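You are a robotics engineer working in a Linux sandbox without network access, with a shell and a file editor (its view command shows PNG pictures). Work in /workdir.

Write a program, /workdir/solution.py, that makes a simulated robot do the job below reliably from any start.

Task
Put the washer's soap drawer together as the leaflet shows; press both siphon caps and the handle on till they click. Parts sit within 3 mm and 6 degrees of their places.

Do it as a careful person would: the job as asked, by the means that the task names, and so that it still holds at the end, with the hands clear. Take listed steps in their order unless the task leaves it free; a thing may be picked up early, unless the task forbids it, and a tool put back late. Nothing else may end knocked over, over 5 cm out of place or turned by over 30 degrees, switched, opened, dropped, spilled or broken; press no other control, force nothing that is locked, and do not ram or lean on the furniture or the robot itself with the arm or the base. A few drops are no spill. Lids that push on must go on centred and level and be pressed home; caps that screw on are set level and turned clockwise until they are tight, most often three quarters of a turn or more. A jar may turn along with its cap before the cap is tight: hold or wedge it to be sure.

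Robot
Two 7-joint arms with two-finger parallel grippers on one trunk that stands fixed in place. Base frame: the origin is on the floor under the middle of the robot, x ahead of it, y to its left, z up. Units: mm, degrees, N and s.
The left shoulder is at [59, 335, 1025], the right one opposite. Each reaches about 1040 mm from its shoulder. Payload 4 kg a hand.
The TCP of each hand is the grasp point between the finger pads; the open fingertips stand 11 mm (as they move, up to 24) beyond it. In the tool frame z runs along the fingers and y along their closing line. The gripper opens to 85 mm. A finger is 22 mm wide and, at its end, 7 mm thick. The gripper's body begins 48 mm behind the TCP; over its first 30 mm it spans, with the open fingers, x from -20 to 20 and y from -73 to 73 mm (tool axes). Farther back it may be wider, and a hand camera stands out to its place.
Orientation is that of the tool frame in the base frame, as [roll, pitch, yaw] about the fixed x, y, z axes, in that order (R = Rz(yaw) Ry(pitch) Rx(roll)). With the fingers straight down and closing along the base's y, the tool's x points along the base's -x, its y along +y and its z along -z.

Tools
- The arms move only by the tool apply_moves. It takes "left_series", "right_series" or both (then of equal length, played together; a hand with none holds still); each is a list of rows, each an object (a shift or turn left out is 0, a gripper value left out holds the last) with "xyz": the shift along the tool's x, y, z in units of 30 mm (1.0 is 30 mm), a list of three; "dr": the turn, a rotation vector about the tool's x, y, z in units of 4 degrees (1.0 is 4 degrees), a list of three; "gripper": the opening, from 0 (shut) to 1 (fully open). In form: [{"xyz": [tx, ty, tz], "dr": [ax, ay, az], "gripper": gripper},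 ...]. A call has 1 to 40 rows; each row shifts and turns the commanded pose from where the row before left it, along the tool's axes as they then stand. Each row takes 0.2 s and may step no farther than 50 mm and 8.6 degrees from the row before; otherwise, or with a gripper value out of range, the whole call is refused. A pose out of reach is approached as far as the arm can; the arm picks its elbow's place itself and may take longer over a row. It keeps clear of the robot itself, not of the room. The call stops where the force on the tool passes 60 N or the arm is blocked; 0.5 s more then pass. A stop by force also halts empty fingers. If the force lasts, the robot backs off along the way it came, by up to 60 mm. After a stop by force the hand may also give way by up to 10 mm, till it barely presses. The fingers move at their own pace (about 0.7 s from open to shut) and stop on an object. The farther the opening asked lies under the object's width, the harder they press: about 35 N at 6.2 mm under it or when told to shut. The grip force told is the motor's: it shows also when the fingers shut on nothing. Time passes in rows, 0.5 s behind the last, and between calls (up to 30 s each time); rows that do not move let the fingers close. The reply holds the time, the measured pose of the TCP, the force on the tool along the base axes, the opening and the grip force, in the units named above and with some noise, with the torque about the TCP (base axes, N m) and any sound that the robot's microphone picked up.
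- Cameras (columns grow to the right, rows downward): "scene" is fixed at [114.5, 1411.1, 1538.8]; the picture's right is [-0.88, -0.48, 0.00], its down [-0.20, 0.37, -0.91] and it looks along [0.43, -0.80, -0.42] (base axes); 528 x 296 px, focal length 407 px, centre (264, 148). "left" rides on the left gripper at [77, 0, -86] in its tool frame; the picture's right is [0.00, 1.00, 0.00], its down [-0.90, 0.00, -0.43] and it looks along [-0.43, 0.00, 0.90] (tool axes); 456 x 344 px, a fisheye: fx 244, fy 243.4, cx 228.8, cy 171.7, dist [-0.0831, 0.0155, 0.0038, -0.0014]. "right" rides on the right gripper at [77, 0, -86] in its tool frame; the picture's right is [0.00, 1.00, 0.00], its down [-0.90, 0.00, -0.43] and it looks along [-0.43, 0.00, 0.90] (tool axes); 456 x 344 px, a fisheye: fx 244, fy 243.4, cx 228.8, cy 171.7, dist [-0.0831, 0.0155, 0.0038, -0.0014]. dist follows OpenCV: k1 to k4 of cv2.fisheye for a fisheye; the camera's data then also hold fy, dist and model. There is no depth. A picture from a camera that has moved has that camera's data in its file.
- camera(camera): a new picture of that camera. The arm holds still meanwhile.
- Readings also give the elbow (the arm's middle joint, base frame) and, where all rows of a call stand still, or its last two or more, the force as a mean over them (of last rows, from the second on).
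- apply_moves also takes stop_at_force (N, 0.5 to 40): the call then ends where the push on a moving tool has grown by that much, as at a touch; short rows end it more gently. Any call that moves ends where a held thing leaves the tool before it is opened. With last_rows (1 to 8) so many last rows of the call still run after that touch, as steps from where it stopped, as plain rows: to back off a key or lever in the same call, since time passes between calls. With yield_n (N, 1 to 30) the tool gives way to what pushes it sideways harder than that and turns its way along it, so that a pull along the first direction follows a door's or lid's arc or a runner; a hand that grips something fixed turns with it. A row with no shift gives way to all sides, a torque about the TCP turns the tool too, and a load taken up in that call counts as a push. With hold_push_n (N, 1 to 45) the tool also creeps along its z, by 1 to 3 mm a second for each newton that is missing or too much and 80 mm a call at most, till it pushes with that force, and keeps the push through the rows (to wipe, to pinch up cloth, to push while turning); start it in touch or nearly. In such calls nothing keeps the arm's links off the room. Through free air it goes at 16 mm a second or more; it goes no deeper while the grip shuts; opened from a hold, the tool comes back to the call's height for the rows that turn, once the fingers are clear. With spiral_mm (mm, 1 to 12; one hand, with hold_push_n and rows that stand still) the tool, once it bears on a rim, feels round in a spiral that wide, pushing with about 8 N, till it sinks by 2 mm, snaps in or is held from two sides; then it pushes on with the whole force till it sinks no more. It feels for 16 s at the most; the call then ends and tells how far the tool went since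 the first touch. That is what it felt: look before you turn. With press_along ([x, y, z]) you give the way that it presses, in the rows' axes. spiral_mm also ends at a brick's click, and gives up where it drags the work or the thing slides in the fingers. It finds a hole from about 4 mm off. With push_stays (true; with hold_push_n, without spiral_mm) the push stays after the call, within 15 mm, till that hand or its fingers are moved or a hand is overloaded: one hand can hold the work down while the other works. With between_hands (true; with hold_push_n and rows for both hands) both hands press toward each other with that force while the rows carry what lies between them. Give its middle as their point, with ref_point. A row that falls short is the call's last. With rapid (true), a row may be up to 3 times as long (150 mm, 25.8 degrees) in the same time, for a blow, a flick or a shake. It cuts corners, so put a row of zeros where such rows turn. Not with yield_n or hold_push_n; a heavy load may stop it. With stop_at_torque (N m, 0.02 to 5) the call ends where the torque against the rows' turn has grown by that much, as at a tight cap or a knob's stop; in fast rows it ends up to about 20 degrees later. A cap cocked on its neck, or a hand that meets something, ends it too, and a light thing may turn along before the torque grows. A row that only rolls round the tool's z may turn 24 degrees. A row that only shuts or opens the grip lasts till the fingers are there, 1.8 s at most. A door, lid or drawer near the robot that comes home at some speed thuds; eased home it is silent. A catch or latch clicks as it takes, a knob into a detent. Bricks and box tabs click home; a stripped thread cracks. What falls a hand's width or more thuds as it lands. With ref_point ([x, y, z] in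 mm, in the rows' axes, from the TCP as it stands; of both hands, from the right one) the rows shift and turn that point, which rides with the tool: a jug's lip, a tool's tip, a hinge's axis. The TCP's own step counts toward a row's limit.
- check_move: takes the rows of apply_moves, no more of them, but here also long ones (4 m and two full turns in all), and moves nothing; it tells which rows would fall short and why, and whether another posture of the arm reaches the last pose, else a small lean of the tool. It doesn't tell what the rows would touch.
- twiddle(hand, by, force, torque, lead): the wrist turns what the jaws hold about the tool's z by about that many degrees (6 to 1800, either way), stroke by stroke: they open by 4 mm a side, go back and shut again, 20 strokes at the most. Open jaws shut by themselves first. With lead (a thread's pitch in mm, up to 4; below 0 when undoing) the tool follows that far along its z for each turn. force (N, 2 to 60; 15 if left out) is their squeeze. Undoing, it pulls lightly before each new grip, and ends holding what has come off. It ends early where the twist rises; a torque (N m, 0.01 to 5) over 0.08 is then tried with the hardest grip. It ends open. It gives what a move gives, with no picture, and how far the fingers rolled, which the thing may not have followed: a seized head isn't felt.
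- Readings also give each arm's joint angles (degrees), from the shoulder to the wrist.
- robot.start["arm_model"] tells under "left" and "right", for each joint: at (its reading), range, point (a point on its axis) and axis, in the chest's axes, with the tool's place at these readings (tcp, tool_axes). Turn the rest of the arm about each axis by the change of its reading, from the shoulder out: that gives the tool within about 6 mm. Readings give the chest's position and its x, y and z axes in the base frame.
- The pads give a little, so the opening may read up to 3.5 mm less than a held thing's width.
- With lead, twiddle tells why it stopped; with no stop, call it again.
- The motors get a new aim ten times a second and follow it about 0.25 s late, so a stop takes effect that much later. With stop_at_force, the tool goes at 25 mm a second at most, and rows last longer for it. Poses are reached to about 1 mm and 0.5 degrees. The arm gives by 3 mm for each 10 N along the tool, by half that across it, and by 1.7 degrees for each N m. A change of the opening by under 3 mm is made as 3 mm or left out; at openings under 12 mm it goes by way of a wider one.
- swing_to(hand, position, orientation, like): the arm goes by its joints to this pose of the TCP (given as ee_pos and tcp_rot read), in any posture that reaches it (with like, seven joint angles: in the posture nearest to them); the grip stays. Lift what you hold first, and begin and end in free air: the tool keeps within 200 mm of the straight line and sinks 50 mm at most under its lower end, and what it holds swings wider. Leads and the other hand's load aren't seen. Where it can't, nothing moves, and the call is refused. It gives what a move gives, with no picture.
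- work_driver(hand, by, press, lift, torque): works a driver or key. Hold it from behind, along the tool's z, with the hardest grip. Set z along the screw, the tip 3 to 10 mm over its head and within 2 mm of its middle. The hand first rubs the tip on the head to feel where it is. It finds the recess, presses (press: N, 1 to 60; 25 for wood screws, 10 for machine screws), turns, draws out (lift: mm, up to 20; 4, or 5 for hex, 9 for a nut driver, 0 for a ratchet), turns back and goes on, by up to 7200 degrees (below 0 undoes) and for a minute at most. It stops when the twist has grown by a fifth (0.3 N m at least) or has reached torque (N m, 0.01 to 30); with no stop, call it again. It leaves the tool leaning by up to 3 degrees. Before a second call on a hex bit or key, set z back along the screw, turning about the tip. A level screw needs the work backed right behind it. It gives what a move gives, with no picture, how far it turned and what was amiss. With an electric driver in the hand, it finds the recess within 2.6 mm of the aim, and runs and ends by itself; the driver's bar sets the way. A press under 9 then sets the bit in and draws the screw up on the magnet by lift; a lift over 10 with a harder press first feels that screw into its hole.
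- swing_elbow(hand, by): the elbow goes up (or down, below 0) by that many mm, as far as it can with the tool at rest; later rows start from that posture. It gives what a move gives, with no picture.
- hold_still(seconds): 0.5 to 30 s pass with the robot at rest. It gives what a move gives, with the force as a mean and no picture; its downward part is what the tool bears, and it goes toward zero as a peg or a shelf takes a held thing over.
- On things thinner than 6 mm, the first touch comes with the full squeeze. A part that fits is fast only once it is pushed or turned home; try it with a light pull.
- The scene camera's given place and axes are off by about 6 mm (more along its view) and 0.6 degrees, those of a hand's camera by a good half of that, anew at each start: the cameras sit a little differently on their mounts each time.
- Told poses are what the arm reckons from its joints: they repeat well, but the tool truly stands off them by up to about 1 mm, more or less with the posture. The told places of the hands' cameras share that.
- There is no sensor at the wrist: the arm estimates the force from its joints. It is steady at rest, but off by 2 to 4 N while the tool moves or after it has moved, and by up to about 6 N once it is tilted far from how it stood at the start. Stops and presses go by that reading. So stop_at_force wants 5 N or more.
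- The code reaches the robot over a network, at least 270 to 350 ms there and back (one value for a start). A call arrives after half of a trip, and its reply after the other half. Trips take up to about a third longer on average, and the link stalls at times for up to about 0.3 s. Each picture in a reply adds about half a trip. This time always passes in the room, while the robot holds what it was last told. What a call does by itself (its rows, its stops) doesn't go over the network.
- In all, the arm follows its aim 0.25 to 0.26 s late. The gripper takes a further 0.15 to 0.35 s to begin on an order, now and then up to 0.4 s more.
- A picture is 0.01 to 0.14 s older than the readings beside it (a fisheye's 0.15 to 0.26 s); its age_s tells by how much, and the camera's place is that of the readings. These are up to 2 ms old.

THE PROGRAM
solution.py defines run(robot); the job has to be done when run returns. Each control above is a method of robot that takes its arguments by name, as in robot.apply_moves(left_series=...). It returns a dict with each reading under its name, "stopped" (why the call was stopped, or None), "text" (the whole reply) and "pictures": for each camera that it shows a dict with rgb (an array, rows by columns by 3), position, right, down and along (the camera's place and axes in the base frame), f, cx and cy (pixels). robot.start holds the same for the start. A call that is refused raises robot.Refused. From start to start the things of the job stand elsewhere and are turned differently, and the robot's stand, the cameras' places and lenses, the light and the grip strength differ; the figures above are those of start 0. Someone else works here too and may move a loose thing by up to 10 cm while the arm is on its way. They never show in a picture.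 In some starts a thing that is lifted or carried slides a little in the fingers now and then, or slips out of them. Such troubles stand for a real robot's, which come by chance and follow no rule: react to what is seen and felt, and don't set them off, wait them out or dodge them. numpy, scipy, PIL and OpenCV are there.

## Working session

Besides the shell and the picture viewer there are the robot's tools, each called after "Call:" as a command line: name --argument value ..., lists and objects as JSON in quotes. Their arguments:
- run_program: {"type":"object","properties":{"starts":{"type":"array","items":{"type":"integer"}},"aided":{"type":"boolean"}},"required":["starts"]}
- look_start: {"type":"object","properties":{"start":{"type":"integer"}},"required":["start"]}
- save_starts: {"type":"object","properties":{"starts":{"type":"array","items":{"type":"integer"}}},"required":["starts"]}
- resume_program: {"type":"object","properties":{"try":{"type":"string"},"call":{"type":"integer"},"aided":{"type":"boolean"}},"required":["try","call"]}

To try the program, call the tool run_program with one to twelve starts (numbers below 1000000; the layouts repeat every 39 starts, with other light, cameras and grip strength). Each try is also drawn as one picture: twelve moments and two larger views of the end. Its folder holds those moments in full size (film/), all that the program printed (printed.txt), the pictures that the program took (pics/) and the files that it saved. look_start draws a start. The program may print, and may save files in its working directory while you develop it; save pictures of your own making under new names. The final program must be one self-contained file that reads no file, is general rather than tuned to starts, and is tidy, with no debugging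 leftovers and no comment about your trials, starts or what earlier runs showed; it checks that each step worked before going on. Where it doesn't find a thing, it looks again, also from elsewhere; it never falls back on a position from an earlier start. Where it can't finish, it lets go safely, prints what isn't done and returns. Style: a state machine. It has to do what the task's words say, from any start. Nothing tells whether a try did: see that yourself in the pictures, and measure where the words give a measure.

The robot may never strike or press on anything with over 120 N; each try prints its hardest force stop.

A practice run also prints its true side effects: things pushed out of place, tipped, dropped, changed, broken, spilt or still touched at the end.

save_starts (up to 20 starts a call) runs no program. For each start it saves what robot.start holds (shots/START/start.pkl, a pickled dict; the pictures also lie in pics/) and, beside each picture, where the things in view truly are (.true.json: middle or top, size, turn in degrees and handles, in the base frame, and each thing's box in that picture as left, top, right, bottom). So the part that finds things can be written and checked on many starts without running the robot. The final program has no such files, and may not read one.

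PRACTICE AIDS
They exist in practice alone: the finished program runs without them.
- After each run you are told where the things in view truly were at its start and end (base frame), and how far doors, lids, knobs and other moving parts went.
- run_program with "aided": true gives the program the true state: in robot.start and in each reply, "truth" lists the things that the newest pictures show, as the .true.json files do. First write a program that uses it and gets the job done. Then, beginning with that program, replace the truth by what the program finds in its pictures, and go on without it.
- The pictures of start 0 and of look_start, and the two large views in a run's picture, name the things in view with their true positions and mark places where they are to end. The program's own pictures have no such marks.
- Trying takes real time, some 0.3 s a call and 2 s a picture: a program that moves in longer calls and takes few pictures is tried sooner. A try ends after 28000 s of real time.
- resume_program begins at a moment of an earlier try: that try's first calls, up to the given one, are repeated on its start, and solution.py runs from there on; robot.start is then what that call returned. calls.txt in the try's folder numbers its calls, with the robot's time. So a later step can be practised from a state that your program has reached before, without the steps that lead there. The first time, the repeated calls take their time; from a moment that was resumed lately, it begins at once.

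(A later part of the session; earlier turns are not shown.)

```bash
cd /workdir; cat src/40_arm.py
```

```text
# ------------------------------------------------------------------ the arms

UPPER_ARM, FOREARM, WRIST = 421.0, 314.0, 309.0
USUAL_POSTURE = [-40, 18, -13, 90, 0, 75, 60]
FOREARM_SHAPE = Shape(rods=[(0, 0, -45, FOREARM, 48)], spacing=15)

# The wrist's distance from the shoulder, the forearm's roll, the wrist's bend and twist, and the axis of the bend.
Posture = namedtuple("Posture", "reach roll bend twist hinge")


def blend(start, end, step=30.0, turn_step=7.5):
    """Poses in even steps along the straight way from one pose to another."""
    way = offset(start, end)
    count = max(1, int(np.ceil(max(np.linalg.norm(way[:3]) / step, np.linalg.norm(way[3:]) / turn_step) - 1e-6)))
    return list(start @ nudge(np.arange(1, count + 1)[:, None] / count * way))


class Arm:
    """One arm: its reach, its moves, its camera and the part it holds."""

    def __init__(self, robot, name, readings):
        self.robot, self.name, self.readings = robot, name, readings
        self.side = 1 if name == "left" else -1
        self.shoulder = np.array([59.0, 335.0 * self.side, 1025.0])
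        self.mount, self.white = np.zeros(6), np.full(3, 210, np.float32)
        self.aim, self.load, self.hold, self.way_back, self.clicks = self.tool, None, None, None, 0

    def reading(self, key):
        return np.asarray(self.readings[f"{self.name}_{key}"], float)

    @property
    def tool(self):
        return pose(self.reading("ee_pos"), Rotation.from_euler("xyz", self.reading("tcp_rot"), degrees=True).as_matrix())

    @property
    def opening(self):
        return float(np.clip(self.reading("opening"), 0, FULL_OPENING))

    @property
    def flipped(self):
        """Whether the shoulder or the wrist is bent or twisted the other way than usual."""
        angles = self.reading("joint angles")
        return (abs(angles[0]) > 105 or abs(angles[2]) > 120 or angles[5] < 0
                or abs(self.side * angles[6] - self.posture(self.tool).twist) > 180)

    @property
    def hand(self):
        return Body(hand_shape(round(self.opening)), self.tool)

    @property
    def limbs(self):
        wrist = carry(self.tool, -WRIST * Z)
        return [self.hand, Body(FOREARM_SHAPE, frame_of(wrist, self.reading("elbow") - wrist, (1, 2, 3)))]

    def joints(self, tools):
        """Where the wrist and the elbow will be at these tool poses."""
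        wrist = tools[..., :3, 3] - WRIST * tools[..., :3, 2]
        span = wrist - self.shoulder
        reach = np.linalg.norm(span, axis=-1, keepdims=True)
        along = np.minimum((UPPER_ARM ** 2 - FOREARM ** 2 + reach ** 2) / (2 * reach), UPPER_ARM)
        outward = unit(np.cross(Z, span)) * self.side
        up = unit(np.cross(span, outward)) * self.side
        return wrist, self.shoulder + unit(span) * along + (0.988 * up + 0.155 * outward) * np.sqrt(UPPER_ARM ** 2 - along ** 2)

    def bones(self, tool):
        """Points along the middle of the arm, from the back of the hand to the shoulder."""
        corners = [carry(tool, -130 * Z), *self.joints(tool), self.shoulder]
        return np.vstack([np.linspace(start, end, 9) for start, end in zip(corners, corners[1:])])

    def posture(self, tools):
        """How the arm will stand at these tool poses."""
        (wrist, elbow), forward = self.joints(tools), tools[..., :3, 2]
        forearm = unit(wrist - elbow)
        hinge = unit(np.cross(forward, forearm))
        twist = np.degrees(np.arctan2((hinge * tools[..., :3, 0]).sum(-1), (hinge * tools[..., :3, 1]).sum(-1)))
        return Posture(np.linalg.norm(wrist - self.shoulder, axis=-1), angle(hinge, np.cross(forearm, elbow - self.shoulder)),
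                       angle(forearm, forward), twist, hinge)

    def trespass(self, tools):
        """How far the wrist would be over on the other arm's side."""
        return np.maximum(-self.side * (tools[..., 1, 3] - WRIST * tools[..., 1, 2]), 0)

    def slack(self, tools):
        """Roughly how many degrees the tightest joint has to spare at these tool poses."""
        tools = np.asarray(tools)
        reach, roll, bend, twist, _ = self.posture(tools)
        return np.min([(724 - reach) / 2, (reach - 280) / 2, (105 - roll) / 1.5, bend - 20, 111 - bend, 158 - np.abs(twist),
                       (270 - self.trespass(tools)) / 3], axis=0)

    def sweep(self, corners):
        """Poses along straight lines through the corners; the wrist untwists the way it can."""
        poses, all_twists = [], self.posture(np.array(corners)).twist
        all_twists[0] += 360 * np.round((self.side * self.reading("joint angles")[6] - all_twists[0]) / 360)
        for start, end, twists in zip(corners, corners[1:], zip(all_twists, all_twists[1:])):
            stride = 30.0 if self.load else 42.0
            count = 1 + int(max(apart(start, end)[0] / stride, angle(start[:3, 2], end[:3, 2]) / 4,
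                                abs(twists[1] - twists[0]) / 7))
            for share in np.arange(1, count + 1) / count:
                between = start + (end - start) * share
                hinge = self.posture(frame_of(between[:3, 3], between[:3, 2], (1, 2, 3))).hinge
                poses.append(frame_of(between[:3, 3], between[:3, 2], hinge)
                             @ turn(Z, twists[0] + (twists[1] - twists[0]) * share))
        return poses

    def call(self, rows, **options):
        return self.note(self.robot.apply_moves(**{f"{self.name}_series": rows}, **options))

    def swing(self, goal):
        """Goes by the joints to a pose in the usual posture; tells whether there was a way."""
        angles = Rotation.from_matrix(goal[:3, :3]).as_euler("xyz", degrees=True)
        try:
            self.note(self.robot.swing_to(hand=self.name, position=goal[:3, 3].tolist(), orientation=angles.tolist(),
                                          like=USUAL_POSTURE))
        except self.robot.Refused:
            return False
        self.aim = self.tool
        return True

    def raise_elbow(self):
        elbow, usual = self.reading("elbow"), self.joints(self.tool)[1]
        if np.linalg.norm(elbow - usual) > 75 and elbow[2] < usual[2] - 3:
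            self.note(self.robot.swing_elbow(hand=self.name, by=float(usual[2] - elbow[2])))

    def can_follow(self, poses):
        rows = self.rows(poses[::-1 - len(poses) // 40][::-1], np.inf, np.inf)
        return "fall short" not in self.robot.check_move(**{f"{self.name}_series": rows})["text"]

    def note(self, reply):
        self.readings.update(reply)
        sounds = " ".join(line for line in reply["text"].splitlines() if "heard" in line)
        self.clicks += sounds.count("snap") + sounds.count("click") - sounds.count("pop")
        if self.load:
            self.load.pose = self.tool @ inverse(self.hold)
        return reply["stopped"]

    def rows(self, poses, step, turn_step):
        steps = [self.aim]
        for target in poses:
            steps += blend(steps[-1], target, step, turn_step)
        ways = [offset(before, after) for before, after in zip(steps, steps[1:])]
        return [{"xyz": (way[:3] / 30).tolist(), "dr": (way[3:] / 4).tolist()} for way in ways]

    def follow(self, poses, step=45.0, turn_step=8.4, **options):
        """Runs through the poses; returns why it was stopped, or None."""
        rows, stopped = self.rows(poses, step, turn_step) + [{}, {}], None
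        while rows and not stopped:
            stopped, rows = self.call(rows[:40], **options), rows[40:]
        self.aim = self.tool if stopped else poses[-1]
        if self.load and not self.holding():
            raise Trouble(f"the {self.load.name} left the fingers")
        return stopped

    def move(self, poses, step=45.0, within=2.5):
        """A move through free air, which has to arrive; what is left over is taken out once."""
        stopped = self.follow(poses, step)
        distance, degrees = apart(self.tool, poses[-1])
        if not stopped and within < max(distance, 2 * degrees) < 15:
            self.aim = self.tool
            stopped = self.follow(poses[-1:])
            distance, degrees = apart(self.tool, poses[-1])
        if stopped or distance > 4 or degrees > 2:
            self.aim = self.tool
            raise Trouble(f"the {self.name} hand did not get to its place ({stopped or 'out of reach'})")

    def trim(self, target):
        self.move([target], within=0.9)

    def feel_round(self, way):
        """Feels in a small spiral for the hole, pushing lightly along a way."""
        self.call([{}] * 3, hold_push_n=10, spiral_mm=4, press_along=(way @ self.tool[:3, :3]).tolist())
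        self.aim = self.tool

    def push(self, way, force, depth=45.0):
        """Pushes harder step by step, giving way to the side, till something clicks; then it eases off."""
        rest, clicks, start = self.reading("force"), self.clicks, self.tool
        for _ in range(20):
            felt = self.reading("force") - rest
            if self.clicks > clicks or -felt @ way > force or (self.tool - start)[:3, 3] @ way > depth:
                break
            if self.follow([pose(3 * way + 0.3 * (felt - way * (felt @ way))) @ self.aim]):
                break
        self.follow([self.tool], step=8)
        return self.clicks > clicks

    def set_fingers(self, opening):
        self.call([{"gripper": min(opening / FULL_OPENING, 1.0)}, {}, {}])

    def open_round(self, width, gap):
        self.set_fingers(max(width + 2 * gap, 13))

    def grasp(self, part, grip):
        self.set_fingers(0)
        if not self.holding() or not part.narrowest(grip) - 4.5 < self.opening < grip.width + 2.5:
            raise Trouble(f"the fingers did not get hold of the {part.name}")

    def holding(self):
        return self.opening > 0.8 and self.reading("grasp_force") > 8
```

```bash
cd /workdir; cat src/10_head.py src/50_parts.py
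```

```text
"""Puts the washer's soap drawer together in the order of the leaflet.

Every part is found in the hand cameras' pictures by fitting its drawing to them, and is
measured again in the fingers, just over its place, before it is put in.  A state machine
(class Job) takes each part through find, take, aim, fit and check.  Units: mm, degrees, N.
"""
import copy
import heapq
import itertools
from collections import namedtuple
from functools import cached_property, lru_cache, partial

import cv2
import numpy as np
from scipy.linalg import block_diag
from scipy.spatial import cKDTree
from scipy.spatial.distance import cdist
from scipy.spatial.transform import Rotation


class Trouble(Exception):
    """A step did not work out; the state machine looks again."""


# ------------------------------------------------------------------ poses (4 x 4 matrices)

X, Y, Z = np.eye(3)


def unit(vector):
    return vector / (np.linalg.norm(vector, axis=-1, keepdims=True) + 1e-12)


def pose(position=(0, 0, 0), axes=np.eye(3)):
    result = np.eye(4)
    result[:3, :3], result[:3, 3] = axes, position
    return result


def shift(x=0.0, y=0.0, z=0.0):
    return pose((x, y, z))


def turn(axis, degrees, about=np.zeros(3)):
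    axes = Rotation.from_rotvec(unit(np.asarray(axis, float)) * degrees, degrees=True).as_matrix()
    return pose(about - axes @ about, axes)


def inverse(frame):
    return pose(-frame[:3, :3].T @ frame[:3, 3], frame[:3, :3].T)


def carry(frame, points):
    return np.asarray(points, float) @ frame[:3, :3].T + frame[:3, 3]


def nudge(steps):
    """Pose, or poses, of six numbers each: a shift and a rotation vector."""
    steps = np.asarray(steps, float)
    result = np.tile(np.eye(4), steps.shape[:-1] + (1, 1))
    result[..., :3, :3] = Rotation.from_rotvec(steps[..., 3:], degrees=True).as_matrix()
    result[..., :3, 3] = steps[..., :3]
    return result


def offset(origin, frame):
    """The six numbers that lead from one pose to another, in the axes of the first."""
    step = inverse(origin) @ frame
    return np.r_[step[:3, 3], Rotation.from_matrix(step[:3, :3]).as_rotvec(degrees=True)]


def apart(one, other):
    """Distance and angle between two poses."""
    step = offset(one, other)
    return np.linalg.norm(step[:3]), np.linalg.norm(step[3:])


def angle(one, other):
    return np.degrees(np.arccos(np.clip((unit(one) * unit(other)).sum(-1), -1, 1)))


def frame_of(position, z_axis, y_hint):
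    z_axis = unit(np.asarray(z_axis, float))
    x_axis = unit(np.cross(y_hint, z_axis))
    return pose(position, np.column_stack([x_axis, np.cross(z_axis, x_axis), z_axis]))


def above(tool, height):
    """A tool pose raised in the plane of its fingers, so that they slide off what they stand round."""
    return pose(unit(Z - tool[2, 1] * tool[:3, 1]) * height) @ tool


def righted(tool, share):
    """A tool pose with a share of its lean taken out."""
    return turn(np.cross(Z, tool[:3, 2]), share * angle(tool[:3, 2], -Z), about=tool[:3, 3]) @ tool


def heading(azimuth, elevation=0.0):
    a, e = np.radians([azimuth, elevation])
    return np.array([np.cos(a) * np.cos(e), np.sin(a) * np.cos(e), np.sin(e)])


# ------------------------------------------------------------------ the parts

Grip = namedtuple("Grip", "hold width cost")
LEANS = (0, -10, 10, -20, 20, -30, 30)
FINE_LEANS = LEANS + (-15, 15, -24, 24, -27, 27, -35, 35)
STEEP_LEANS = (0, -15, 15, -30, 30, -38, 38, -45, 45, -52, 52)
HALF_TURN = turn(Z, 180)


def pinches(point, closing, approach, width, depth, leans=(0,), cost=0.0):
    """Grips on a point of a part, leant about the closing line, with the camera on either side.
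    The lowest corner of the fingertips goes 'depth' beyond the point."""
    for lean, side in itertools.product(leans, (1, -1)):
        forward = carry(turn(closing, lean), unit(approach))
        beyond = (depth - 11 * abs(np.sin(np.radians(lean)))) / np.cos(np.radians(lean))
        tcp = np.asarray(point, float) - (fingertip(width) - beyond) * forward
        yield Grip(frame_of(tcp, forward, side * closing), width, cost + 0.15 * abs(lean))


def deepest(grip, points):
    """How far inside the outline of the pads the deepest of some points of a part lies."""
    x, _, z = carry(inverse(grip.hold), points).T
    return np.minimum(11 - np.abs(x), fingertip(grip.width) - z).max(initial=0)


def corner_first(half, side, top, lean):
    """The way into a gap that is a millimetre wider than the part: one corner dips in and is
    laid against its wall, and the other then swings down past the opposite wall."""
    leant = turn(Y, side * lean, about=side * half * X)
    touch = side * (1.0 - 4.5 * np.tan(np.radians(lean)))
    return [shift(-side * 2.5, 0, top + 7) @ leant, shift(-side * 2.5, 0, top - 4.5) @ leant,
            shift(touch, 0, top - 4.5) @ leant, shift(side, 0, top - 4.5), shift(0, 0, top - 8)]


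class Part(Body):
    """A part of the kit: how it can lie, how it is held, and how it goes to its place.
    Its goal is given in the frame of its base; it goes there against its own z."""

    rests = (turn(X, 90), turn(X, -90))
    twins, lookalikes = (np.eye(4),), ()
    clicks = passes = False
    hardest_push, least_gap = 50.0, 1.7

    def __init__(self, name, shape, colour, base, goal, rack=None):
        super().__init__(shape, None, colour)
        self.name, self.base, self.goal, self.rack = name, base, goal, rack
        self.fitted = self.clicked = False

    @property
    def down(self):
        """The way down, in the part's own axes."""
        return -self.pose[2, :3]

    @property
    def place(self):
        return self.base.pose @ self.goal

    def levelled(self):
        """Its pose without a tilt of a few degrees, since a part that nearly lies flat mostly does lie flat."""
        down = unit(np.where(np.abs(self.down) < 0.09, 0, self.down))
        return self.pose @ turn(np.cross(down, self.down), angle(down, self.down), self.shape.middle)

    def marks(self, up_to=np.inf):
        """Some points on it, up to a height over its foot, that a picture of it should show."""
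        points = self.shape.creases[0]
        points = points[points[:, 2] <= up_to]
        return carry(self.pose, points[::1 + len(points) // 30])

    def sides(self):
        """For each picture that is taken before it is gripped, the sides to take it from."""
        return [[heading(azimuth, 80) for azimuth in range(0, 360, 90)], [heading(azimuth, 45) for azimuth in range(0, 360, 30)]]

    def sides_for_aiming(self):
        """The same for the pictures that are taken when it is held before its place."""
        return [[self.place[:3, 1] * side + 0.7 * Z for side in (-1, 1)]]

    def grips(self):
        """Grips with which it can go to its place."""
        raise NotImplementedError

    def loose_grips(self):
        """Grips with which it can be put down elsewhere or passed to the other hand."""
        raise NotImplementedError

    def bite(self, grip):
        """How deep it lies between the pads, on the side where that is least."""
        across = carry(inverse(grip.hold), self.shape.hull)[:, 1]
        return min(deepest(grip, self.shape.hull[side * across > grip.width / 2 - 0.7]) for side in (-1, 1))

    def narrowest(self, grip):
        """The least width that it can have between the pads in a grip."""
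        return grip.width

    def set_downs(self):
        """Ways to put it down from which it is easier to take, each with what it costs."""
        return [(rest, 0.0) for rest in self.rests]

    def prods(self):
        """Poses of the shut fingers just behind it, from which they can push it home."""
        return []

    def topples(self):
        """Whether it will lie down by itself when it is let go as it stands."""
        return False

    def entry_path(self):
        """The poses, counted from its goal, through which it is led in."""
        raise NotImplementedError

    def guided(self, hold):
        """The pose of the tool, in the frame of the part, by which it is led in."""
        return hold

    def stations(self):
        """The shifts and turns, in the base frame, from its place to where it is held on the way in."""
        return self.place @ np.array([np.eye(4), shift(z=6) @ self.entry_path()[0]]) @ inverse(self.place)

    def in_place(self):
        distance, degrees = self.miss()
        return distance < 2.4 and degrees < 4.8

    def engaged(self):
        """Whether it sits on its post or in its holes, pressed home or not."""
        x, y, z = carry(inverse(self.place), self.middle) - self.shape.middle
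        return self.clicks and np.hypot(x, y) < 3.5 and z < PEG_LENGTH and self.miss()[1] < 9

    def miss(self):
        """How far it is from its place, in mm and in degrees."""
        centre = pose(self.shape.middle)
        return min((apart(self.place @ centre, self.pose @ twin @ centre) for twin in self.twins), key=sum)


class Cap(Part):
    """A siphon cap; its z runs from the open end to the closed one, and it lies on its +y side."""

    rests = (turn(X, -90), np.eye(4))
    twins = tuple(turn(Z, yaw) for yaw in range(0, 360, 30))
    clicks = True

    def sides(self):
        if abs(self.down[2]) > 0.8:
            return super().sides()
        return super().sides()[:1] + [[self.pose[:3, 2] * side + 0.8 * Z for side in (-1, 1)]]

    def sides_for_aiming(self):
        return [[heading(azimuth, 42) for azimuth in (-90, -65, -40, 40, 65, 90)]]

    def grips(self):
        return [grip for yaw in range(0, 180, 30)
                for grip in pinches((0, 0, 26), heading(yaw), -Z, 2 * CAP_RADIUS, 6, LEANS[:5])]

    def loose_grips(self):
        if abs(self.down[2]) > 0.8:
            down = Z * np.sign(self.down[2])
            return [grip for yaw in range(0, 180, 30) for grip in
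                    pinches(self.shape.middle - 4 * down, heading(yaw), down, 2 * CAP_RADIUS, 8, STEEP_LEANS)]
        grips = list(pinches(self.shape.middle, Z, Y, CAP_LENGTH, 8, LEANS, 12))
        for roll, height in itertools.product((0, -12, 12, -24, 24), (21, 27, 14, 32, 8, 37, 1)):
            down = carry(turn(Z, roll), Y)
            grips += pinches((0, 0, height), np.cross(Z, down), down, 2 * CAP_RADIUS, 8.5 - abs(roll) / 4,
                             STEEP_LEANS, 0.4 * abs(roll) + 0.4 * abs(height - 21))
        for skew in (-75, -60, -45, -30, -15, 15, 30, 45, 60, 75):
            closing = carry(turn(Y, skew), Z)
            grips += pinches(self.shape.middle, closing, Y, np.abs(closing) @ (2 * CAP_RADIUS, 0, CAP_LENGTH), 8, LEANS[:5], 35)
        return grips

    def narrowest(self, grip):
        """Taken askew, it may swing straight between the pads."""
        return 2 * CAP_RADIUS

    def bite(self, grip):
        return deepest(grip, np.outer(np.arange(CAP_LENGTH - 1), Z))

    def set_downs(self):
        return [(np.eye(4), 0.0), (turn(X, -90), 60.0)]

    def prods(self):
        return [grip for yaw in range(0, 180, 30) for grip in pinches((0, 0, CAP_LENGTH + 5), heading(yaw), -Z, 0, 0, LEANS[:5])]

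    def entry_path(self):
        return [shift(z=POST_TOP - FLOOR + 5), shift(z=POST_TOP - FLOOR - 10)]

    def miss(self):
        return np.linalg.norm(carry(self.place, self.shape.middle) - self.middle), angle(self.place[:3, 2], self.pose[:3, 2])

    def bore(self, view, others):
        """How plainly the picture shows the open end at z = 0 (above 0) or at the other end (below 0)."""
        for height, sign in ((0, 1), (CAP_LENGTH, -1)):
            middle, rim = (carry(self.pose, circle(1, 0.4) * radius + height * Z) for radius in (2.0, 7.8))
            facing = unit(view.eye - middle.mean(0)) @ self.pose[:3, 2] * -sign
            if facing > 0.4 and view.sees(np.vstack([middle, rim]), others).mean() > 0.85:
                inner, outer = (np.median(sample(view.rgb, view.project(ring)[None])[..., 2]) for ring in (middle, rim))
                return sign * np.clip((0.65 - inner / outer) / 0.2, -1, 1)
        return 0.0

    def orient(self, views, others):
        """Sets its frame by the open end; tells whether the pictures showed which end that is."""
        vote = sum(self.bore(view, others) for view in views)
        if vote < 0:
            self.pose = self.pose @ turn(X, 180, about=self.shape.middle)
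        if abs(self.down[2]) < 0.8:
            self.pose = self.pose @ turn(Z, np.degrees(np.arctan2(-self.down[0], self.down[1])))
        return abs(vote) > 0.5


class Plate(Part):
    """A part that stands on its edge in a rack, and is held at the top by its faces."""

    passes = True

    def sides(self):
        return [[self.pose[:3, 1] * side + 1.4 * Z for side in (-1, 1)]] if self.down[2] < -0.98 else super().sides()

    def face_grips(self, thickness, rims):
        """Grips on its faces, at points 7 mm inside its rim (x, z, the way in)."""
        return [grip for (x, z, inward), depth in itertools.product(rims, (7, 1))
                for grip in pinches((x, 0, z), Y, inward, thickness, depth, STEEP_LEANS[:7], 1.5 * (7 - depth))]

    def edge_grips(self, thickness, spans):
        """Grips from above on two of its edges (x, z, closing line, width); the firmest cost least."""
        bites = ((thickness / 2 - 0.5, (0, -8, 8)), (thickness / 2 + 0.7, (0, -8, 8)), (7, STEEP_LEANS[:7]), (13, STEEP_LEANS[:7]))
        return [grip for (x, z, closing, width), (depth, leans) in itertools.product(spans, bites) if abs(self.down @ closing) < 0.8
                for grip in pinches((x, 0, z), closing, self.down - closing * (self.down @ closing), width, depth, leans,
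                                    13 - depth + 0.1 * np.hypot(x, z - 28))]


class Divider(Plate):
    """A plate that is held by its tab and slides down between ribs."""

    twins = (np.eye(4), HALF_TURN)

    def grips(self):
        tab = self.shape.boxes[1].mean(1)
        return list(pinches(tab, Y, -Z, 4, 6.5, FINE_LEANS)) + list(pinches(tab, Y, -Z, 4, -1, LEANS[:5], 25))

    def loose_grips(self):
        half = self.shape.high[0]
        rims = [(0, 61, -Z), (0, 7, Z)] + [rim for side in (-1, 1) for rim in (
            (side * (half - 7), 24, -side * X), (side * (half - 7), 41, -Z - side * X), (side * 18, 7, Z))]
        spans = ([(0, z, X, 2 * half) for z in (3, 12, 24, 34, 45)] + [(0, z, X, 25) for z in (56, 61, 64, 67)]
                 + [(x, 34, Z, 68) for x in (-10, 0, 10)] + [(x, 24, Z, 48) for x in (-31, -25, 25, 31)])
        return self.face_grips(4, rims) + self.edge_grips(4, spans)

    def entry_path(self):
        return corner_first(self.shape.high[0], np.sign(self.goal[0, 3]), RIM - FLOOR, 8.0)


class LongDivider(Divider):
    twins = (np.eye(4),)

    def loose_grips(self):
        rims = [(-15, 63, -Z), (-15, 7, Z), (70, 7, Z), (108, 26, -X), (-108, 26, X)] + [(x, 45, -Z) for x in (-66, 60)]
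        spans = [(x, 26, Z, 52) for x in (-105, -66, 30, 58, 80, 105)] + [(-15, 35, Z, 70)]
        return self.face_grips(4, rims) + self.edge_grips(4, spans)

    def entry_path(self):
        return corner_first(self.shape.high[0], -1, RIM - FLOOR, 2.4)


class Cover(Part):
    rests = (np.eye(4),)

    def sides_for_aiming(self):
        return [[heading(azimuth, 28) for azimuth in range(0, 360, 30)]]

    def grips(self):
        knob = self.shape.boxes[1].mean(1)
        return list(pinches(knob, Y, -Z, 12, 5, LEANS[:5])) + list(pinches(knob, X, -Z, 27, 5, LEANS[:5], 8))

    def loose_grips(self):
        return self.grips() + [grip for x, side, depth in itertools.product((0, 20, -20), (-1, 1), (2, 6))
                               for grip in pinches((x, 0, 7.5), Y, side * Z, 70, depth, STEEP_LEANS[:7], 15 - depth)]

    @property
    def passes(self):
        return self.down[2] > -0.7

    def entry_path(self):
        """Down past the tab of the divider, then up to it."""
        return [shift(-3, 0, 18), shift(-3, 0, 9.5), shift(z=8.5), shift(z=4)]


class Panel(Plate):
    lookalikes = tuple(turn(axis, 180, about=40 * Z) for axis in (X, Y, Z))

    def sides_for_aiming(self):
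        return [[-self.place[:3, 1] + 0.7 * Z]]

    def grips(self):
        return [grip for x in (0, -20, 20) for grip in pinches((x, 0, 71), Y, -Z, 8, 9, LEANS[:5], abs(x))]

    def loose_grips(self):
        return (self.face_grips(8, [(0, 71, -Z), (0, 9, Z), (71, 40, -X), (-71, 40, X)])
                + self.edge_grips(8, [(x, 40, Z, 80) for x in (-70, -45, -25, 25, 45, 70)]))

    def entry_path(self):
        """One end is laid against the rail's face, and that end's hook goes over the rail first."""
        leant = turn(Y, 4.0, about=45.5 * X)
        return [shift(2, 2.5, 62) @ leant, shift(2, 2.5, 50.8) @ leant, shift(2, -0.7, 50.8) @ leant,
                shift(2, -0.7, 45.5) @ leant, shift(-1.3, -0.7, 45.5) @ leant, shift(-1, -0.7, 45.5), shift(z=41)]


class Handle(Part):
    """Its z runs from the tips of the pegs to the back of the bar."""

    rests = (turn(X, 90), np.eye(4), turn(X, 180))
    twins = (np.eye(4), HALF_TURN)
    clicks, hardest_push, least_gap = True, 17.0, 0.6

    def sides_for_aiming(self):
        return [[heading(-100, 55)], [heading(-165, 15)], [heading(azimuth, 35) for azimuth in (60, 90, 120, 150)]]

    def grips(self):
        return [grip for side in (-1, 1) for grip in pinches((0, 0, 28), Z, side * Y, 14, 0.5)]

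    def loose_grips(self):
        grips, standing = [], abs(self.down[2]) > 0.75
        down = Z * np.sign(self.down[2]) if standing else Y * np.sign(self.down[1])
        for depth in (5, 1, -2.5):
            for x in (0, -14, 14, -54.5, 54.5):
                grips += pinches((x, 0, 28), Y if standing else Z, down, 16 if standing else 14, depth, LEANS[:5],
                                 0.3 * abs(x) + 2 * (5 - depth))
            for x in (-35, 35) if depth > 0 and not standing else ():
                grips += pinches((x, 0, 8.5), X, down, 14, depth + 1, LEANS[:3], 20 - 2 * depth)
        return grips

    def set_downs(self):
        """Flat on its side; one that stands on its pegs is leant over until it will lie down."""
        if abs(self.down[2]) > 0.75:
            base = np.eye(4) if self.down[2] < 0 else turn(X, 180)
            return [(turn(X, lean) @ base, 0.0) for lean in ((-35, 35) if self.down[2] < 0 else (-50, 50))]
        return [(turn(X, -90) @ twin, 0.0) for twin in self.twins]

    def prods(self):
        return list(pinches((0, 0, 54), Z, Y * np.sign(self.down[1]), 0, 6))

    def topples(self):
        return 0.5 < abs(self.down[2]) < 0.9

    def entry_path(self):
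        return [shift(z=PEG_LENGTH + 5), shift(z=PEG_LENGTH - 2.5)]

    def guided(self, hold):
        """The finger behind the bar only just fits there; the hand leans away from the panel, about the pegs."""
        return turn(X, -2.5 - np.degrees(np.arcsin(hold[2, 2])), about=2 * Z) @ hold


def kit(shell):
    """The parts in the order of the leaflet, with their goals and the racks in which they come."""
    racks = [shift(x, y) for x, y in PLATE_RACKS]
    panel = Panel("front panel", PANEL, "grey", shell, shift(0, 132.5, 0), shift(50, 304))
    return [Cap("siphon cap", CAP, "blue", shell, shift(x, y, FLOOR + 2)) for x, y in POSTS] + [
        LongDivider("long divider", LONG_DIVIDER, "grey", shell, shift(z=FLOOR) @ turn(Z, 90), shift(-100, -20) @ turn(Z, 90)),
        Divider("short divider", PLATE, "green", shell, shift(-ROW, NEAR_SLOTS[0], FLOOR), racks[1]),
        Divider("short divider", PLATE, "green", shell, shift(-ROW, NEAR_SLOTS[1], FLOOR), racks[0]),
        Divider("sieve", SIEVE, "black", shell, shift(ROW, FAR_SLOTS[1], FLOOR), racks[2]),
        Divider("gel flap", PLATE, "orange", shell, shift(ROW, FAR_SLOTS[0], FLOOR), racks[3]),
        Cover("softener cover", COVER, "blue", shell, shift(-ROW, 69.5, RIM - 6) @ turn(Z, -90)),
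        panel,
        Handle("handle", HANDLE, "grey", panel, shift(0, 4 - PEG_LENGTH, HOLE_HEIGHT) @ turn(X, -90), shift(60, 210, 3))]
```

```bash
cd /workdir; sed -n 1,300p src/60_bench.py
```

```text
# ------------------------------------------------------------------ the work place

GAZES = unit(np.array([(across, up, 1) for across in (0, -0.35, 0.35) for up in (-0.1, -0.4)]) @ EYE[:3, :3].T)
STANCES = np.array([turn(heading(azimuth), tilt) @ turn(Z, yaw) @ turn(Y, 180)
                    for tilt in (0, 12, 24, 36, 46, 56) for azimuth in range(0, 360, 30 if tilt else 360)
                    for yaw in range(0, 360, 15)])
WIDE_BERTH = 21.0
DRAWER_TOP = (*SHELL_STANDS[:2, 3], RIM, 70, 120)
GROUND_SIZE = (TABLE.high - TABLE.low)[:2].astype(int)


@lru_cache(maxsize=60)
def tops(shape, place):
    """The squares of the ground's map that a shape at a place (as bytes) stands over, and its height there."""
    body, eye = Body(shape, np.frombuffer(place).reshape(4, 4)), 1e6 * Z
    flat = np.clip(carry(body.pose, shape.hull)[:, :2], 0, GROUND_SIZE - 1).astype(int)
    window = tuple(slice(low, high + 1) for low, high in zip(flat.min(0), flat.max(0)))
    rays = unit(np.moveaxis(np.mgrid[window + (slice(1),)], 0, -1) - eye)[:, :, 0]
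    return window, eye[2] + body.entry(eye, rays.reshape(-1, 3)).reshape(rays.shape[:2]) * rays[..., 2]


class Ground:
    """The height of all that stands on the table, for each square millimetre: what a loose part rests on."""

    def __init__(self, board, bodies):
        self.frame = board @ pose(TABLE.low * (1, 1, 0))
        heights = np.full(GROUND_SIZE, TABLE.high[2], np.float32)
        for body in bodies:
            window, top = tops(body.shape, (inverse(self.frame) @ body.pose).tobytes())
            heights[window] = np.maximum(heights[window], top)
        self.lean, self.fat = cv2.erode(heights, np.ones((4, 4))), cv2.dilate(heights, np.ones((7, 7)))

    def level(self, points):
        """Its greatest height, in the base frame, under these points."""
        squares = np.clip(np.round(carry(inverse(self.frame), points)[..., :2]).astype(int), 0, GROUND_SIZE - 1)
        return self.fat[squares[..., 0], squares[..., 1]].max() + self.frame[2, 3]

    def lifts(self, shape, poses):
        """How far each pose of a shape would have to rise to rest on it, at the least and at the most."""
        local, points = inverse(self.frame) @ poses, np.vstack([shape.creases[0][::3], shape.skin[0][::17]])
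        points = points @ local[:, :3, :3].transpose(0, 2, 1) + local[:, None, :3, 3]
        x, y = np.clip(np.round(points[..., :2]).astype(int), 0, GROUND_SIZE - 1).transpose(2, 0, 1)
        return [(heights[x, y] - points[..., 2]).max(1) for heights in (self.lean, self.fat)]

    def misfit(self, shape, poses):
        """How far each pose is sunk into it (above 0) or floats over it (below 0)."""
        return np.clip(0, *self.lifts(shape, poses))

    def settle(self, shape, poses):
        poses = np.array(poses)
        poses[:, 2, 3] += self.lifts(shape, poses)[0]
        return poses


def cheapest_first(choices, surcharge, most):
    """Yields choices, given as (cost, ...), by their whole cost.  The surcharge, which is None for
    a choice that will not do, is slow to work out; that is done for the likeliest few only."""
    priced = []
    for index in np.argsort([choice[0] for choice in choices]):
        cost, *choice = choices[index]
        while priced and priced[0][0] <= cost:
            yield choices[heapq.heappop(priced)[1]][1:]
        extra = surcharge(*choice)
        if extra is not None:
            heapq.heappush(priced, (cost + extra, index))
            most -= 1
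        if most == 0:
            break
    yield from (choices[index][1:] for _, index in sorted(priced))


class Bench:
    """What is known of the work place, and how the hands get about in it."""

    def __init__(self, robot):
        self.robot, self.readings = robot, dict(robot.start)
        self.arms = [Arm(robot, name, self.readings) for name in ("left", "right")]
        self.board, self.table, self.racks = Body(BOARD, None), Body(TABLE, None), Body(RACKS, None, "black")
        self.shell, self.leaflet = Body(SHELL, None, "grey"), Body(LEAFLET, None, "any")
        self.surrounds, self.parts = Body(SURROUNDS, None), kit(self.shell)
        self.unrest, self.random = 0, np.random.default_rng(0)

    def lay_out(self, board):
        self.board.pose = self.table.pose = self.racks.pose = self.surrounds.pose = board

    def on_board(self, x, y, z=0.0):
        return carry(self.board.pose, (x, y, z))

    def inland(self, points):
        """How far points are from the edges of the table; below 0 they are beyond them."""
        local = carry(inverse(self.table.pose), points)[..., :2]
        return np.minimum(local - TABLE.low[:2], TABLE.high[:2] - local).min(-1)

    def things(self, *but):
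        """Everything whose place is known, but for these."""
        bodies = [self.board, self.table, self.racks, self.shell, self.leaflet] + self.parts
        return [body for body in bodies if body.pose is not None and body not in but]

    def loose(self, *but):
        return [part for part in self.parts if not part.fitted and part.pose is not None and part not in but]

    def obstacles(self, *but):
        return self.things(*but) + [self.surrounds]

    def other(self, arm):
        return self.arms[arm is self.arms[0]]

    def view(self, reply, arm):
        return View(reply["pictures"][arm.name], arm, arm.tool, [arm.hand] + self.other(arm).limbs)

    def look(self, arm):
        self.readings.update(self.robot.camera(camera=arm.name))
        return self.view(self.readings, arm)

    def room(self, arm, tool, bodies, enough=WIDE_BERTH):
        """How far the hand, with what it holds or the space between its fingers, would be from these bodies."""
        held = carry(inverse(arm.hold), arm.load.shape.hull) if arm.load else JAWS.hull
        return clearance(carry(tool, np.vstack([arm.hand.shape.hull[::3], held[::2]])), bodies, enough)

    def crowded(self, arm, tool, margin=0.0):
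        """Whether an arm would come too near the other one at a tool pose."""
        other = self.other(arm)
        return (cdist(arm.bones(tool), other.bones(other.aim)).min() < 135 + margin
                or self.room(arm, tool, other.limbs, 31 + margin) < 30 + margin)

    def clear_above(self, arm, tool):
        """The lowest pose over a tool pose that gives everything a wide berth, and the room that it has."""
        poses = [shift(z=height) @ tool for height in range(0, 121, 15)]
        rooms = [self.room(arm, raised, self.obstacles(arm.load)) for raised in poses]
        return poses[np.argmax(rooms)], max(rooms)

    def detours(self, arm, start, end, chances):
        """The corners of ways between two poses: straight, over the top, and some that are drawn by lot.
        For a hand that holds a part, those that stay over the board come first."""
        ways = [[]]
        for rise, share, aside in itertools.product((0, 30, 65, 110, 170), (0, 0.6), (0 * X, -0.8 * X, 1.5 * arm.side * Y)):
            level = max(start[2, 3], end[2, 3]) + rise
            if (rise or not aside.any()) and (chances or not share):
                ways.append([pose(aside * rise + (level - tool[2, 3]) * Z) @ righted(tool, share) for tool in (start, end)])
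        for _ in range(chances):
            ways.append([pose(self.random.normal((-30, 50 * arm.side, 50), 50))
                         @ righted(tool @ shift(z=-self.random.uniform(0, 70)), self.random.random()) for tool in (start, end)])

        def overhang(corners):
            places = np.abs(carry(inverse(self.board.pose), [tool[:3, 3] for tool in corners + [start, end]]))[:, :2]
            return np.max(places - BOARD.high[:2] + 25, initial=0)

        return sorted(ways, key=overhang) if arm.load else ways

    def routes(self, arm, goal, alone, chances):
        """Clear ways from where the tool is to a pose in free air."""
        (start, first_room), (end, last_room) = self.clear_above(arm, arm.aim), self.clear_above(arm, goal)
        bodies, needed = self.obstacles(arm.load), min(first_room, last_room) - 3
        least_slack = min(arm.slack([start, end]).min(), 0) - 5
        for corners in self.detours(arm, start, end, chances):
            poses = arm.sweep([start] + corners + [end])
            if arm.slack(poses).min() > least_slack and all(
                    self.room(arm, tool, bodies) > needed and (alone or not self.crowded(arm, tool, -15))
                    for tool in poses[::2] + poses[1::2]):
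                yield blend(arm.aim, start, 15) + [start] + poses + [end] + blend(end, goal, 15)

    def go(self, arm, goal, chances=0, first=True):
        """Takes the tool to a pose in free air, if it can; if it goes first, a free hand makes way for it."""
        self.unwind(arm)
        other = self.other(arm)
        first = first and not other.load
        for poses in itertools.islice(self.routes(arm, goal, first, chances), 2 + chances // 10):
            if first and any(self.crowded(arm, tool, 40) for tool in poses[::-1]):
                self.park(other)
            if arm.can_follow(poses):
                arm.move(poses)
                return True
        return False

    def travel(self, arm, goal):
        if not self.go(arm, goal, 60):
            self.swing_away(arm)
            if not self.go(arm, goal, 60):
                raise Trouble(f"there is no clear way for the {arm.name} hand")

    def parking_places(self, arm):
        """Where a hand may wait, the best place first; with a part in it, that is over the board."""
        spots = [self.on_board(0, 190 * arm.side, 230)] if arm.load else []
        spots.append((420, 550 * arm.side, self.board.pose[2, 3] + 280))
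        return [shift(z=rise) @ pose(spot) @ turn(Z, 150 * arm.side) @ turn(Y, 180) for spot in spots for rise in (0, 90, 180)]

    def park(self, arm):
        place = self.parking_places(arm)[0]
        if apart(arm.aim, place)[0] > 20 and not self.go(arm, place, 60, False) and not self.swing_away(arm):
            raise Trouble(f"the {arm.name} hand cannot make way")

    def swing_away(self, arm):
        """Goes up high, and from there by the joints to a parking place; tells whether there was a way."""
        if arm.load and not self.other(arm).load:
            self.park(self.other(arm))
        places = self.parking_places(arm)
        arm.follow([shift(z=max(places[0][2, 3] - 20 - arm.aim[2, 3], 0)) @ arm.aim], step=20)
        return any(arm.swing(place) for place in places)

    def unwind(self, arm):
        """Brings an arm that has strayed from its usual posture back to it."""
        if arm.flipped:
            self.swing_away(arm)
        arm.raise_elbow()

    def let_go(self, arm, gap, way_back):
        """Opens the fingers a little, draws them off what they stand round, and opens them wide above it."""
        arm.load, arm.way_back = None, way_back
        if way_back is not None:
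            arm.open_round(arm.opening, gap)
            arm.move([way_back], step=12)
            arm.way_back = None
        if arm.opening < FULL_OPENING - 3:
            arm.follow([shift(z=max(self.board.pose[2, 3] + 125 - arm.aim[2, 3], 0)) @ arm.aim])
            arm.set_fingers(FULL_OPENING)

    def blocker(self, part):
        """A loose part that lies where this one has to go, or None."""
        way = np.vstack([carry(part.place @ step, part.shape.hull) for step in [np.eye(4)] + part.entry_path()])
        return next((other for other in self.loose(part) if clearance(way, [other], 5.0) < 4), None)

    def vantages(self, arms, points, wishes, leeway, distance, subject):
        """Arms and tool poses that show the points from near one of the wished-for sides, the best first."""
        busy = [body for arm in self.arms if arm.load for body in arm.limbs]
        crowd = cKDTree(np.vstack([carry(body.pose, body.shape.hull[::5]) for body in busy + [self.shell]]))
        choices = []
        for arm, (rank, gaze), extra in itertools.product(arms, enumerate(GAZES), (0, 35, 70, 110)):
            toward = -STANCES[:, :3, :3] @ gaze
            off_wish = np.degrees(np.arccos(np.clip((toward @ unit(np.array(wishes)).T).max(1), -1, 1)))
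            tools, toward, off_wish = (values[off_wish < leeway] for values in (STANCES, toward, off_wish))
            tools[:, :3, 3] = points.mean(0) + toward * (distance + extra) - tools[:, :3, :3] @ EYE[:3, 3]
            slack, twist = arm.slack(tools), arm.posture(tools).twist
            costs = (off_wish + 5 * min(rank, 2) + 0.25 * extra + 15 * (1 + tools[:, 2, 2]) + 0.5 * np.maximum(15 - slack, 0)
                     + 0.03 * arm.trespass(tools) + 0.03 * np.abs(twist - arm.posture(arm.aim).twist)
                     + 0.01 * np.linalg.norm(tools[:, :3, 3] - arm.aim[:3, 3], axis=1))
            hands = arm.hand.shape.hull[::60] @ tools[:, :3, :3].transpose(0, 2, 1) + tools[:, None, :3, 3]
            usable = ((slack > 2) & (hands[..., 2].min(1) > self.board.pose[2, 3] + 25)
                      & np.isinf(crowd.query(hands, distance_upper_bound=32)[0]).all(1))
            choices += [(cost, arm, tool) for cost, tool in zip(costs[usable], tools[usable])]

        def hidden(arm, tool):
            if self.room(arm, tool, self.obstacles()) < WIDE_BERTH or busy and self.crowded(arm, tool):
                return None
            blinds = self.things(subject) + busy + [Body(arm.hand.shape, tool)]
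            return 90 * (1 - in_sight(carry(tool, EYE[:3, 3]), points, blinds).mean())

        return cheapest_first(choices, hidden, 150)

    def look_at(self, points, wishes, distance, arms=None, subject=None):
        """A picture of the points; after setbacks it is taken from another side."""
        free = arms or [arm for arm in self.arms if not arm.load]
        wishes = carry(turn(Z, min(self.unrest, 3) * self.random.uniform(-15, 15)), wishes)
        for leeway in (35, 110):
            for arm, tool in itertools.islice(self.vantages(free, points, wishes, leeway, distance, subject), 12):
                if self.go(arm, tool):
                    return self.look(arm)
        for arm in free:
            self.swing_away(arm)
        raise Trouble("there is no place to look from")

    def patch(self, x, y, z, half_x, half_y, count=5):
        """Points spread over a level patch above the board."""
        steps = np.linspace(-1, 1, count)
        return carry(self.board.pose, [(x + i * half_x, y + j * half_y, z) for i in steps for j in steps])

    def tour(self):
        """Pictures of the whole table."""
        return [self.look_at(self.patch(*patch), [wish], distance, [arm]) for arm in self.arms[::-1]
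                for patch, wish, distance in (((10, arm.side * 270, 0, 120, 80), heading(-90 * arm.side, 85), 310),
                                              ((10, arm.side * 330, 0, 120, 50), heading(90 * arm.side, 62), 290),
                                              ((0, arm.side * 20, RIM, 110, 110), Z, 240),
                                              (DRAWER_TOP, heading(90 * arm.side, 52), 230),
                                              (DRAWER_TOP, heading(180, 55), 210))]

    # ---- measuring things

    def find_kit(self, views):
        """Sets the cameras' places and colours, and the places of the board and the shell."""
        pads = Body(OPEN_PADS, np.eye(4))
        pad_views = [view_of_pads([view for view in views if view.arm is arm]) for arm in self.arms]
        for view in pad_views:
            find_mount(view, pads)
        fit_edges([silhouette(view, "wood") for view in views], {self.board: play(15, (0.01, 0.01, 3))},
                  [], [self.shell], reaches=(24, 18, 12, 8, 6, 4))
        self.shell.pose = self.board.pose @ SHELL_STANDS
        fit_edges(views + pad_views, {self.shell: play(3, (0.01, 0.01, 1))}, [pads],
                  reaches=(6, 5, 4, 3, 2, 2, 1.5, 1.5), mounts=True)
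        if support(views, self.shell, [])[0] < 0.62:
            raise Trouble("the drawer's shell is not plain to see")
        self.lay_out(self.shell.pose @ inverse(SHELL_STANDS))
        for view in views:
            view.casts.clear()
        floor = self.patch(*SHELL_STANDS[:2, 3], FLOOR + 0.5, 55, 100, 12)
        for arm in self.arms:
            tones = np.vstack([sample(view.rgb, view.project(floor)[None])[0][view.sees(floor, [self.shell])]
                               for view in views if view.arm is arm])
            tint = tones[np.argsort(tones.sum(1))[:len(tones) // 3]].mean(0)
            arm.white = tint / tint.mean() * np.median(tones)

    def find_leaflet(self, views):
```

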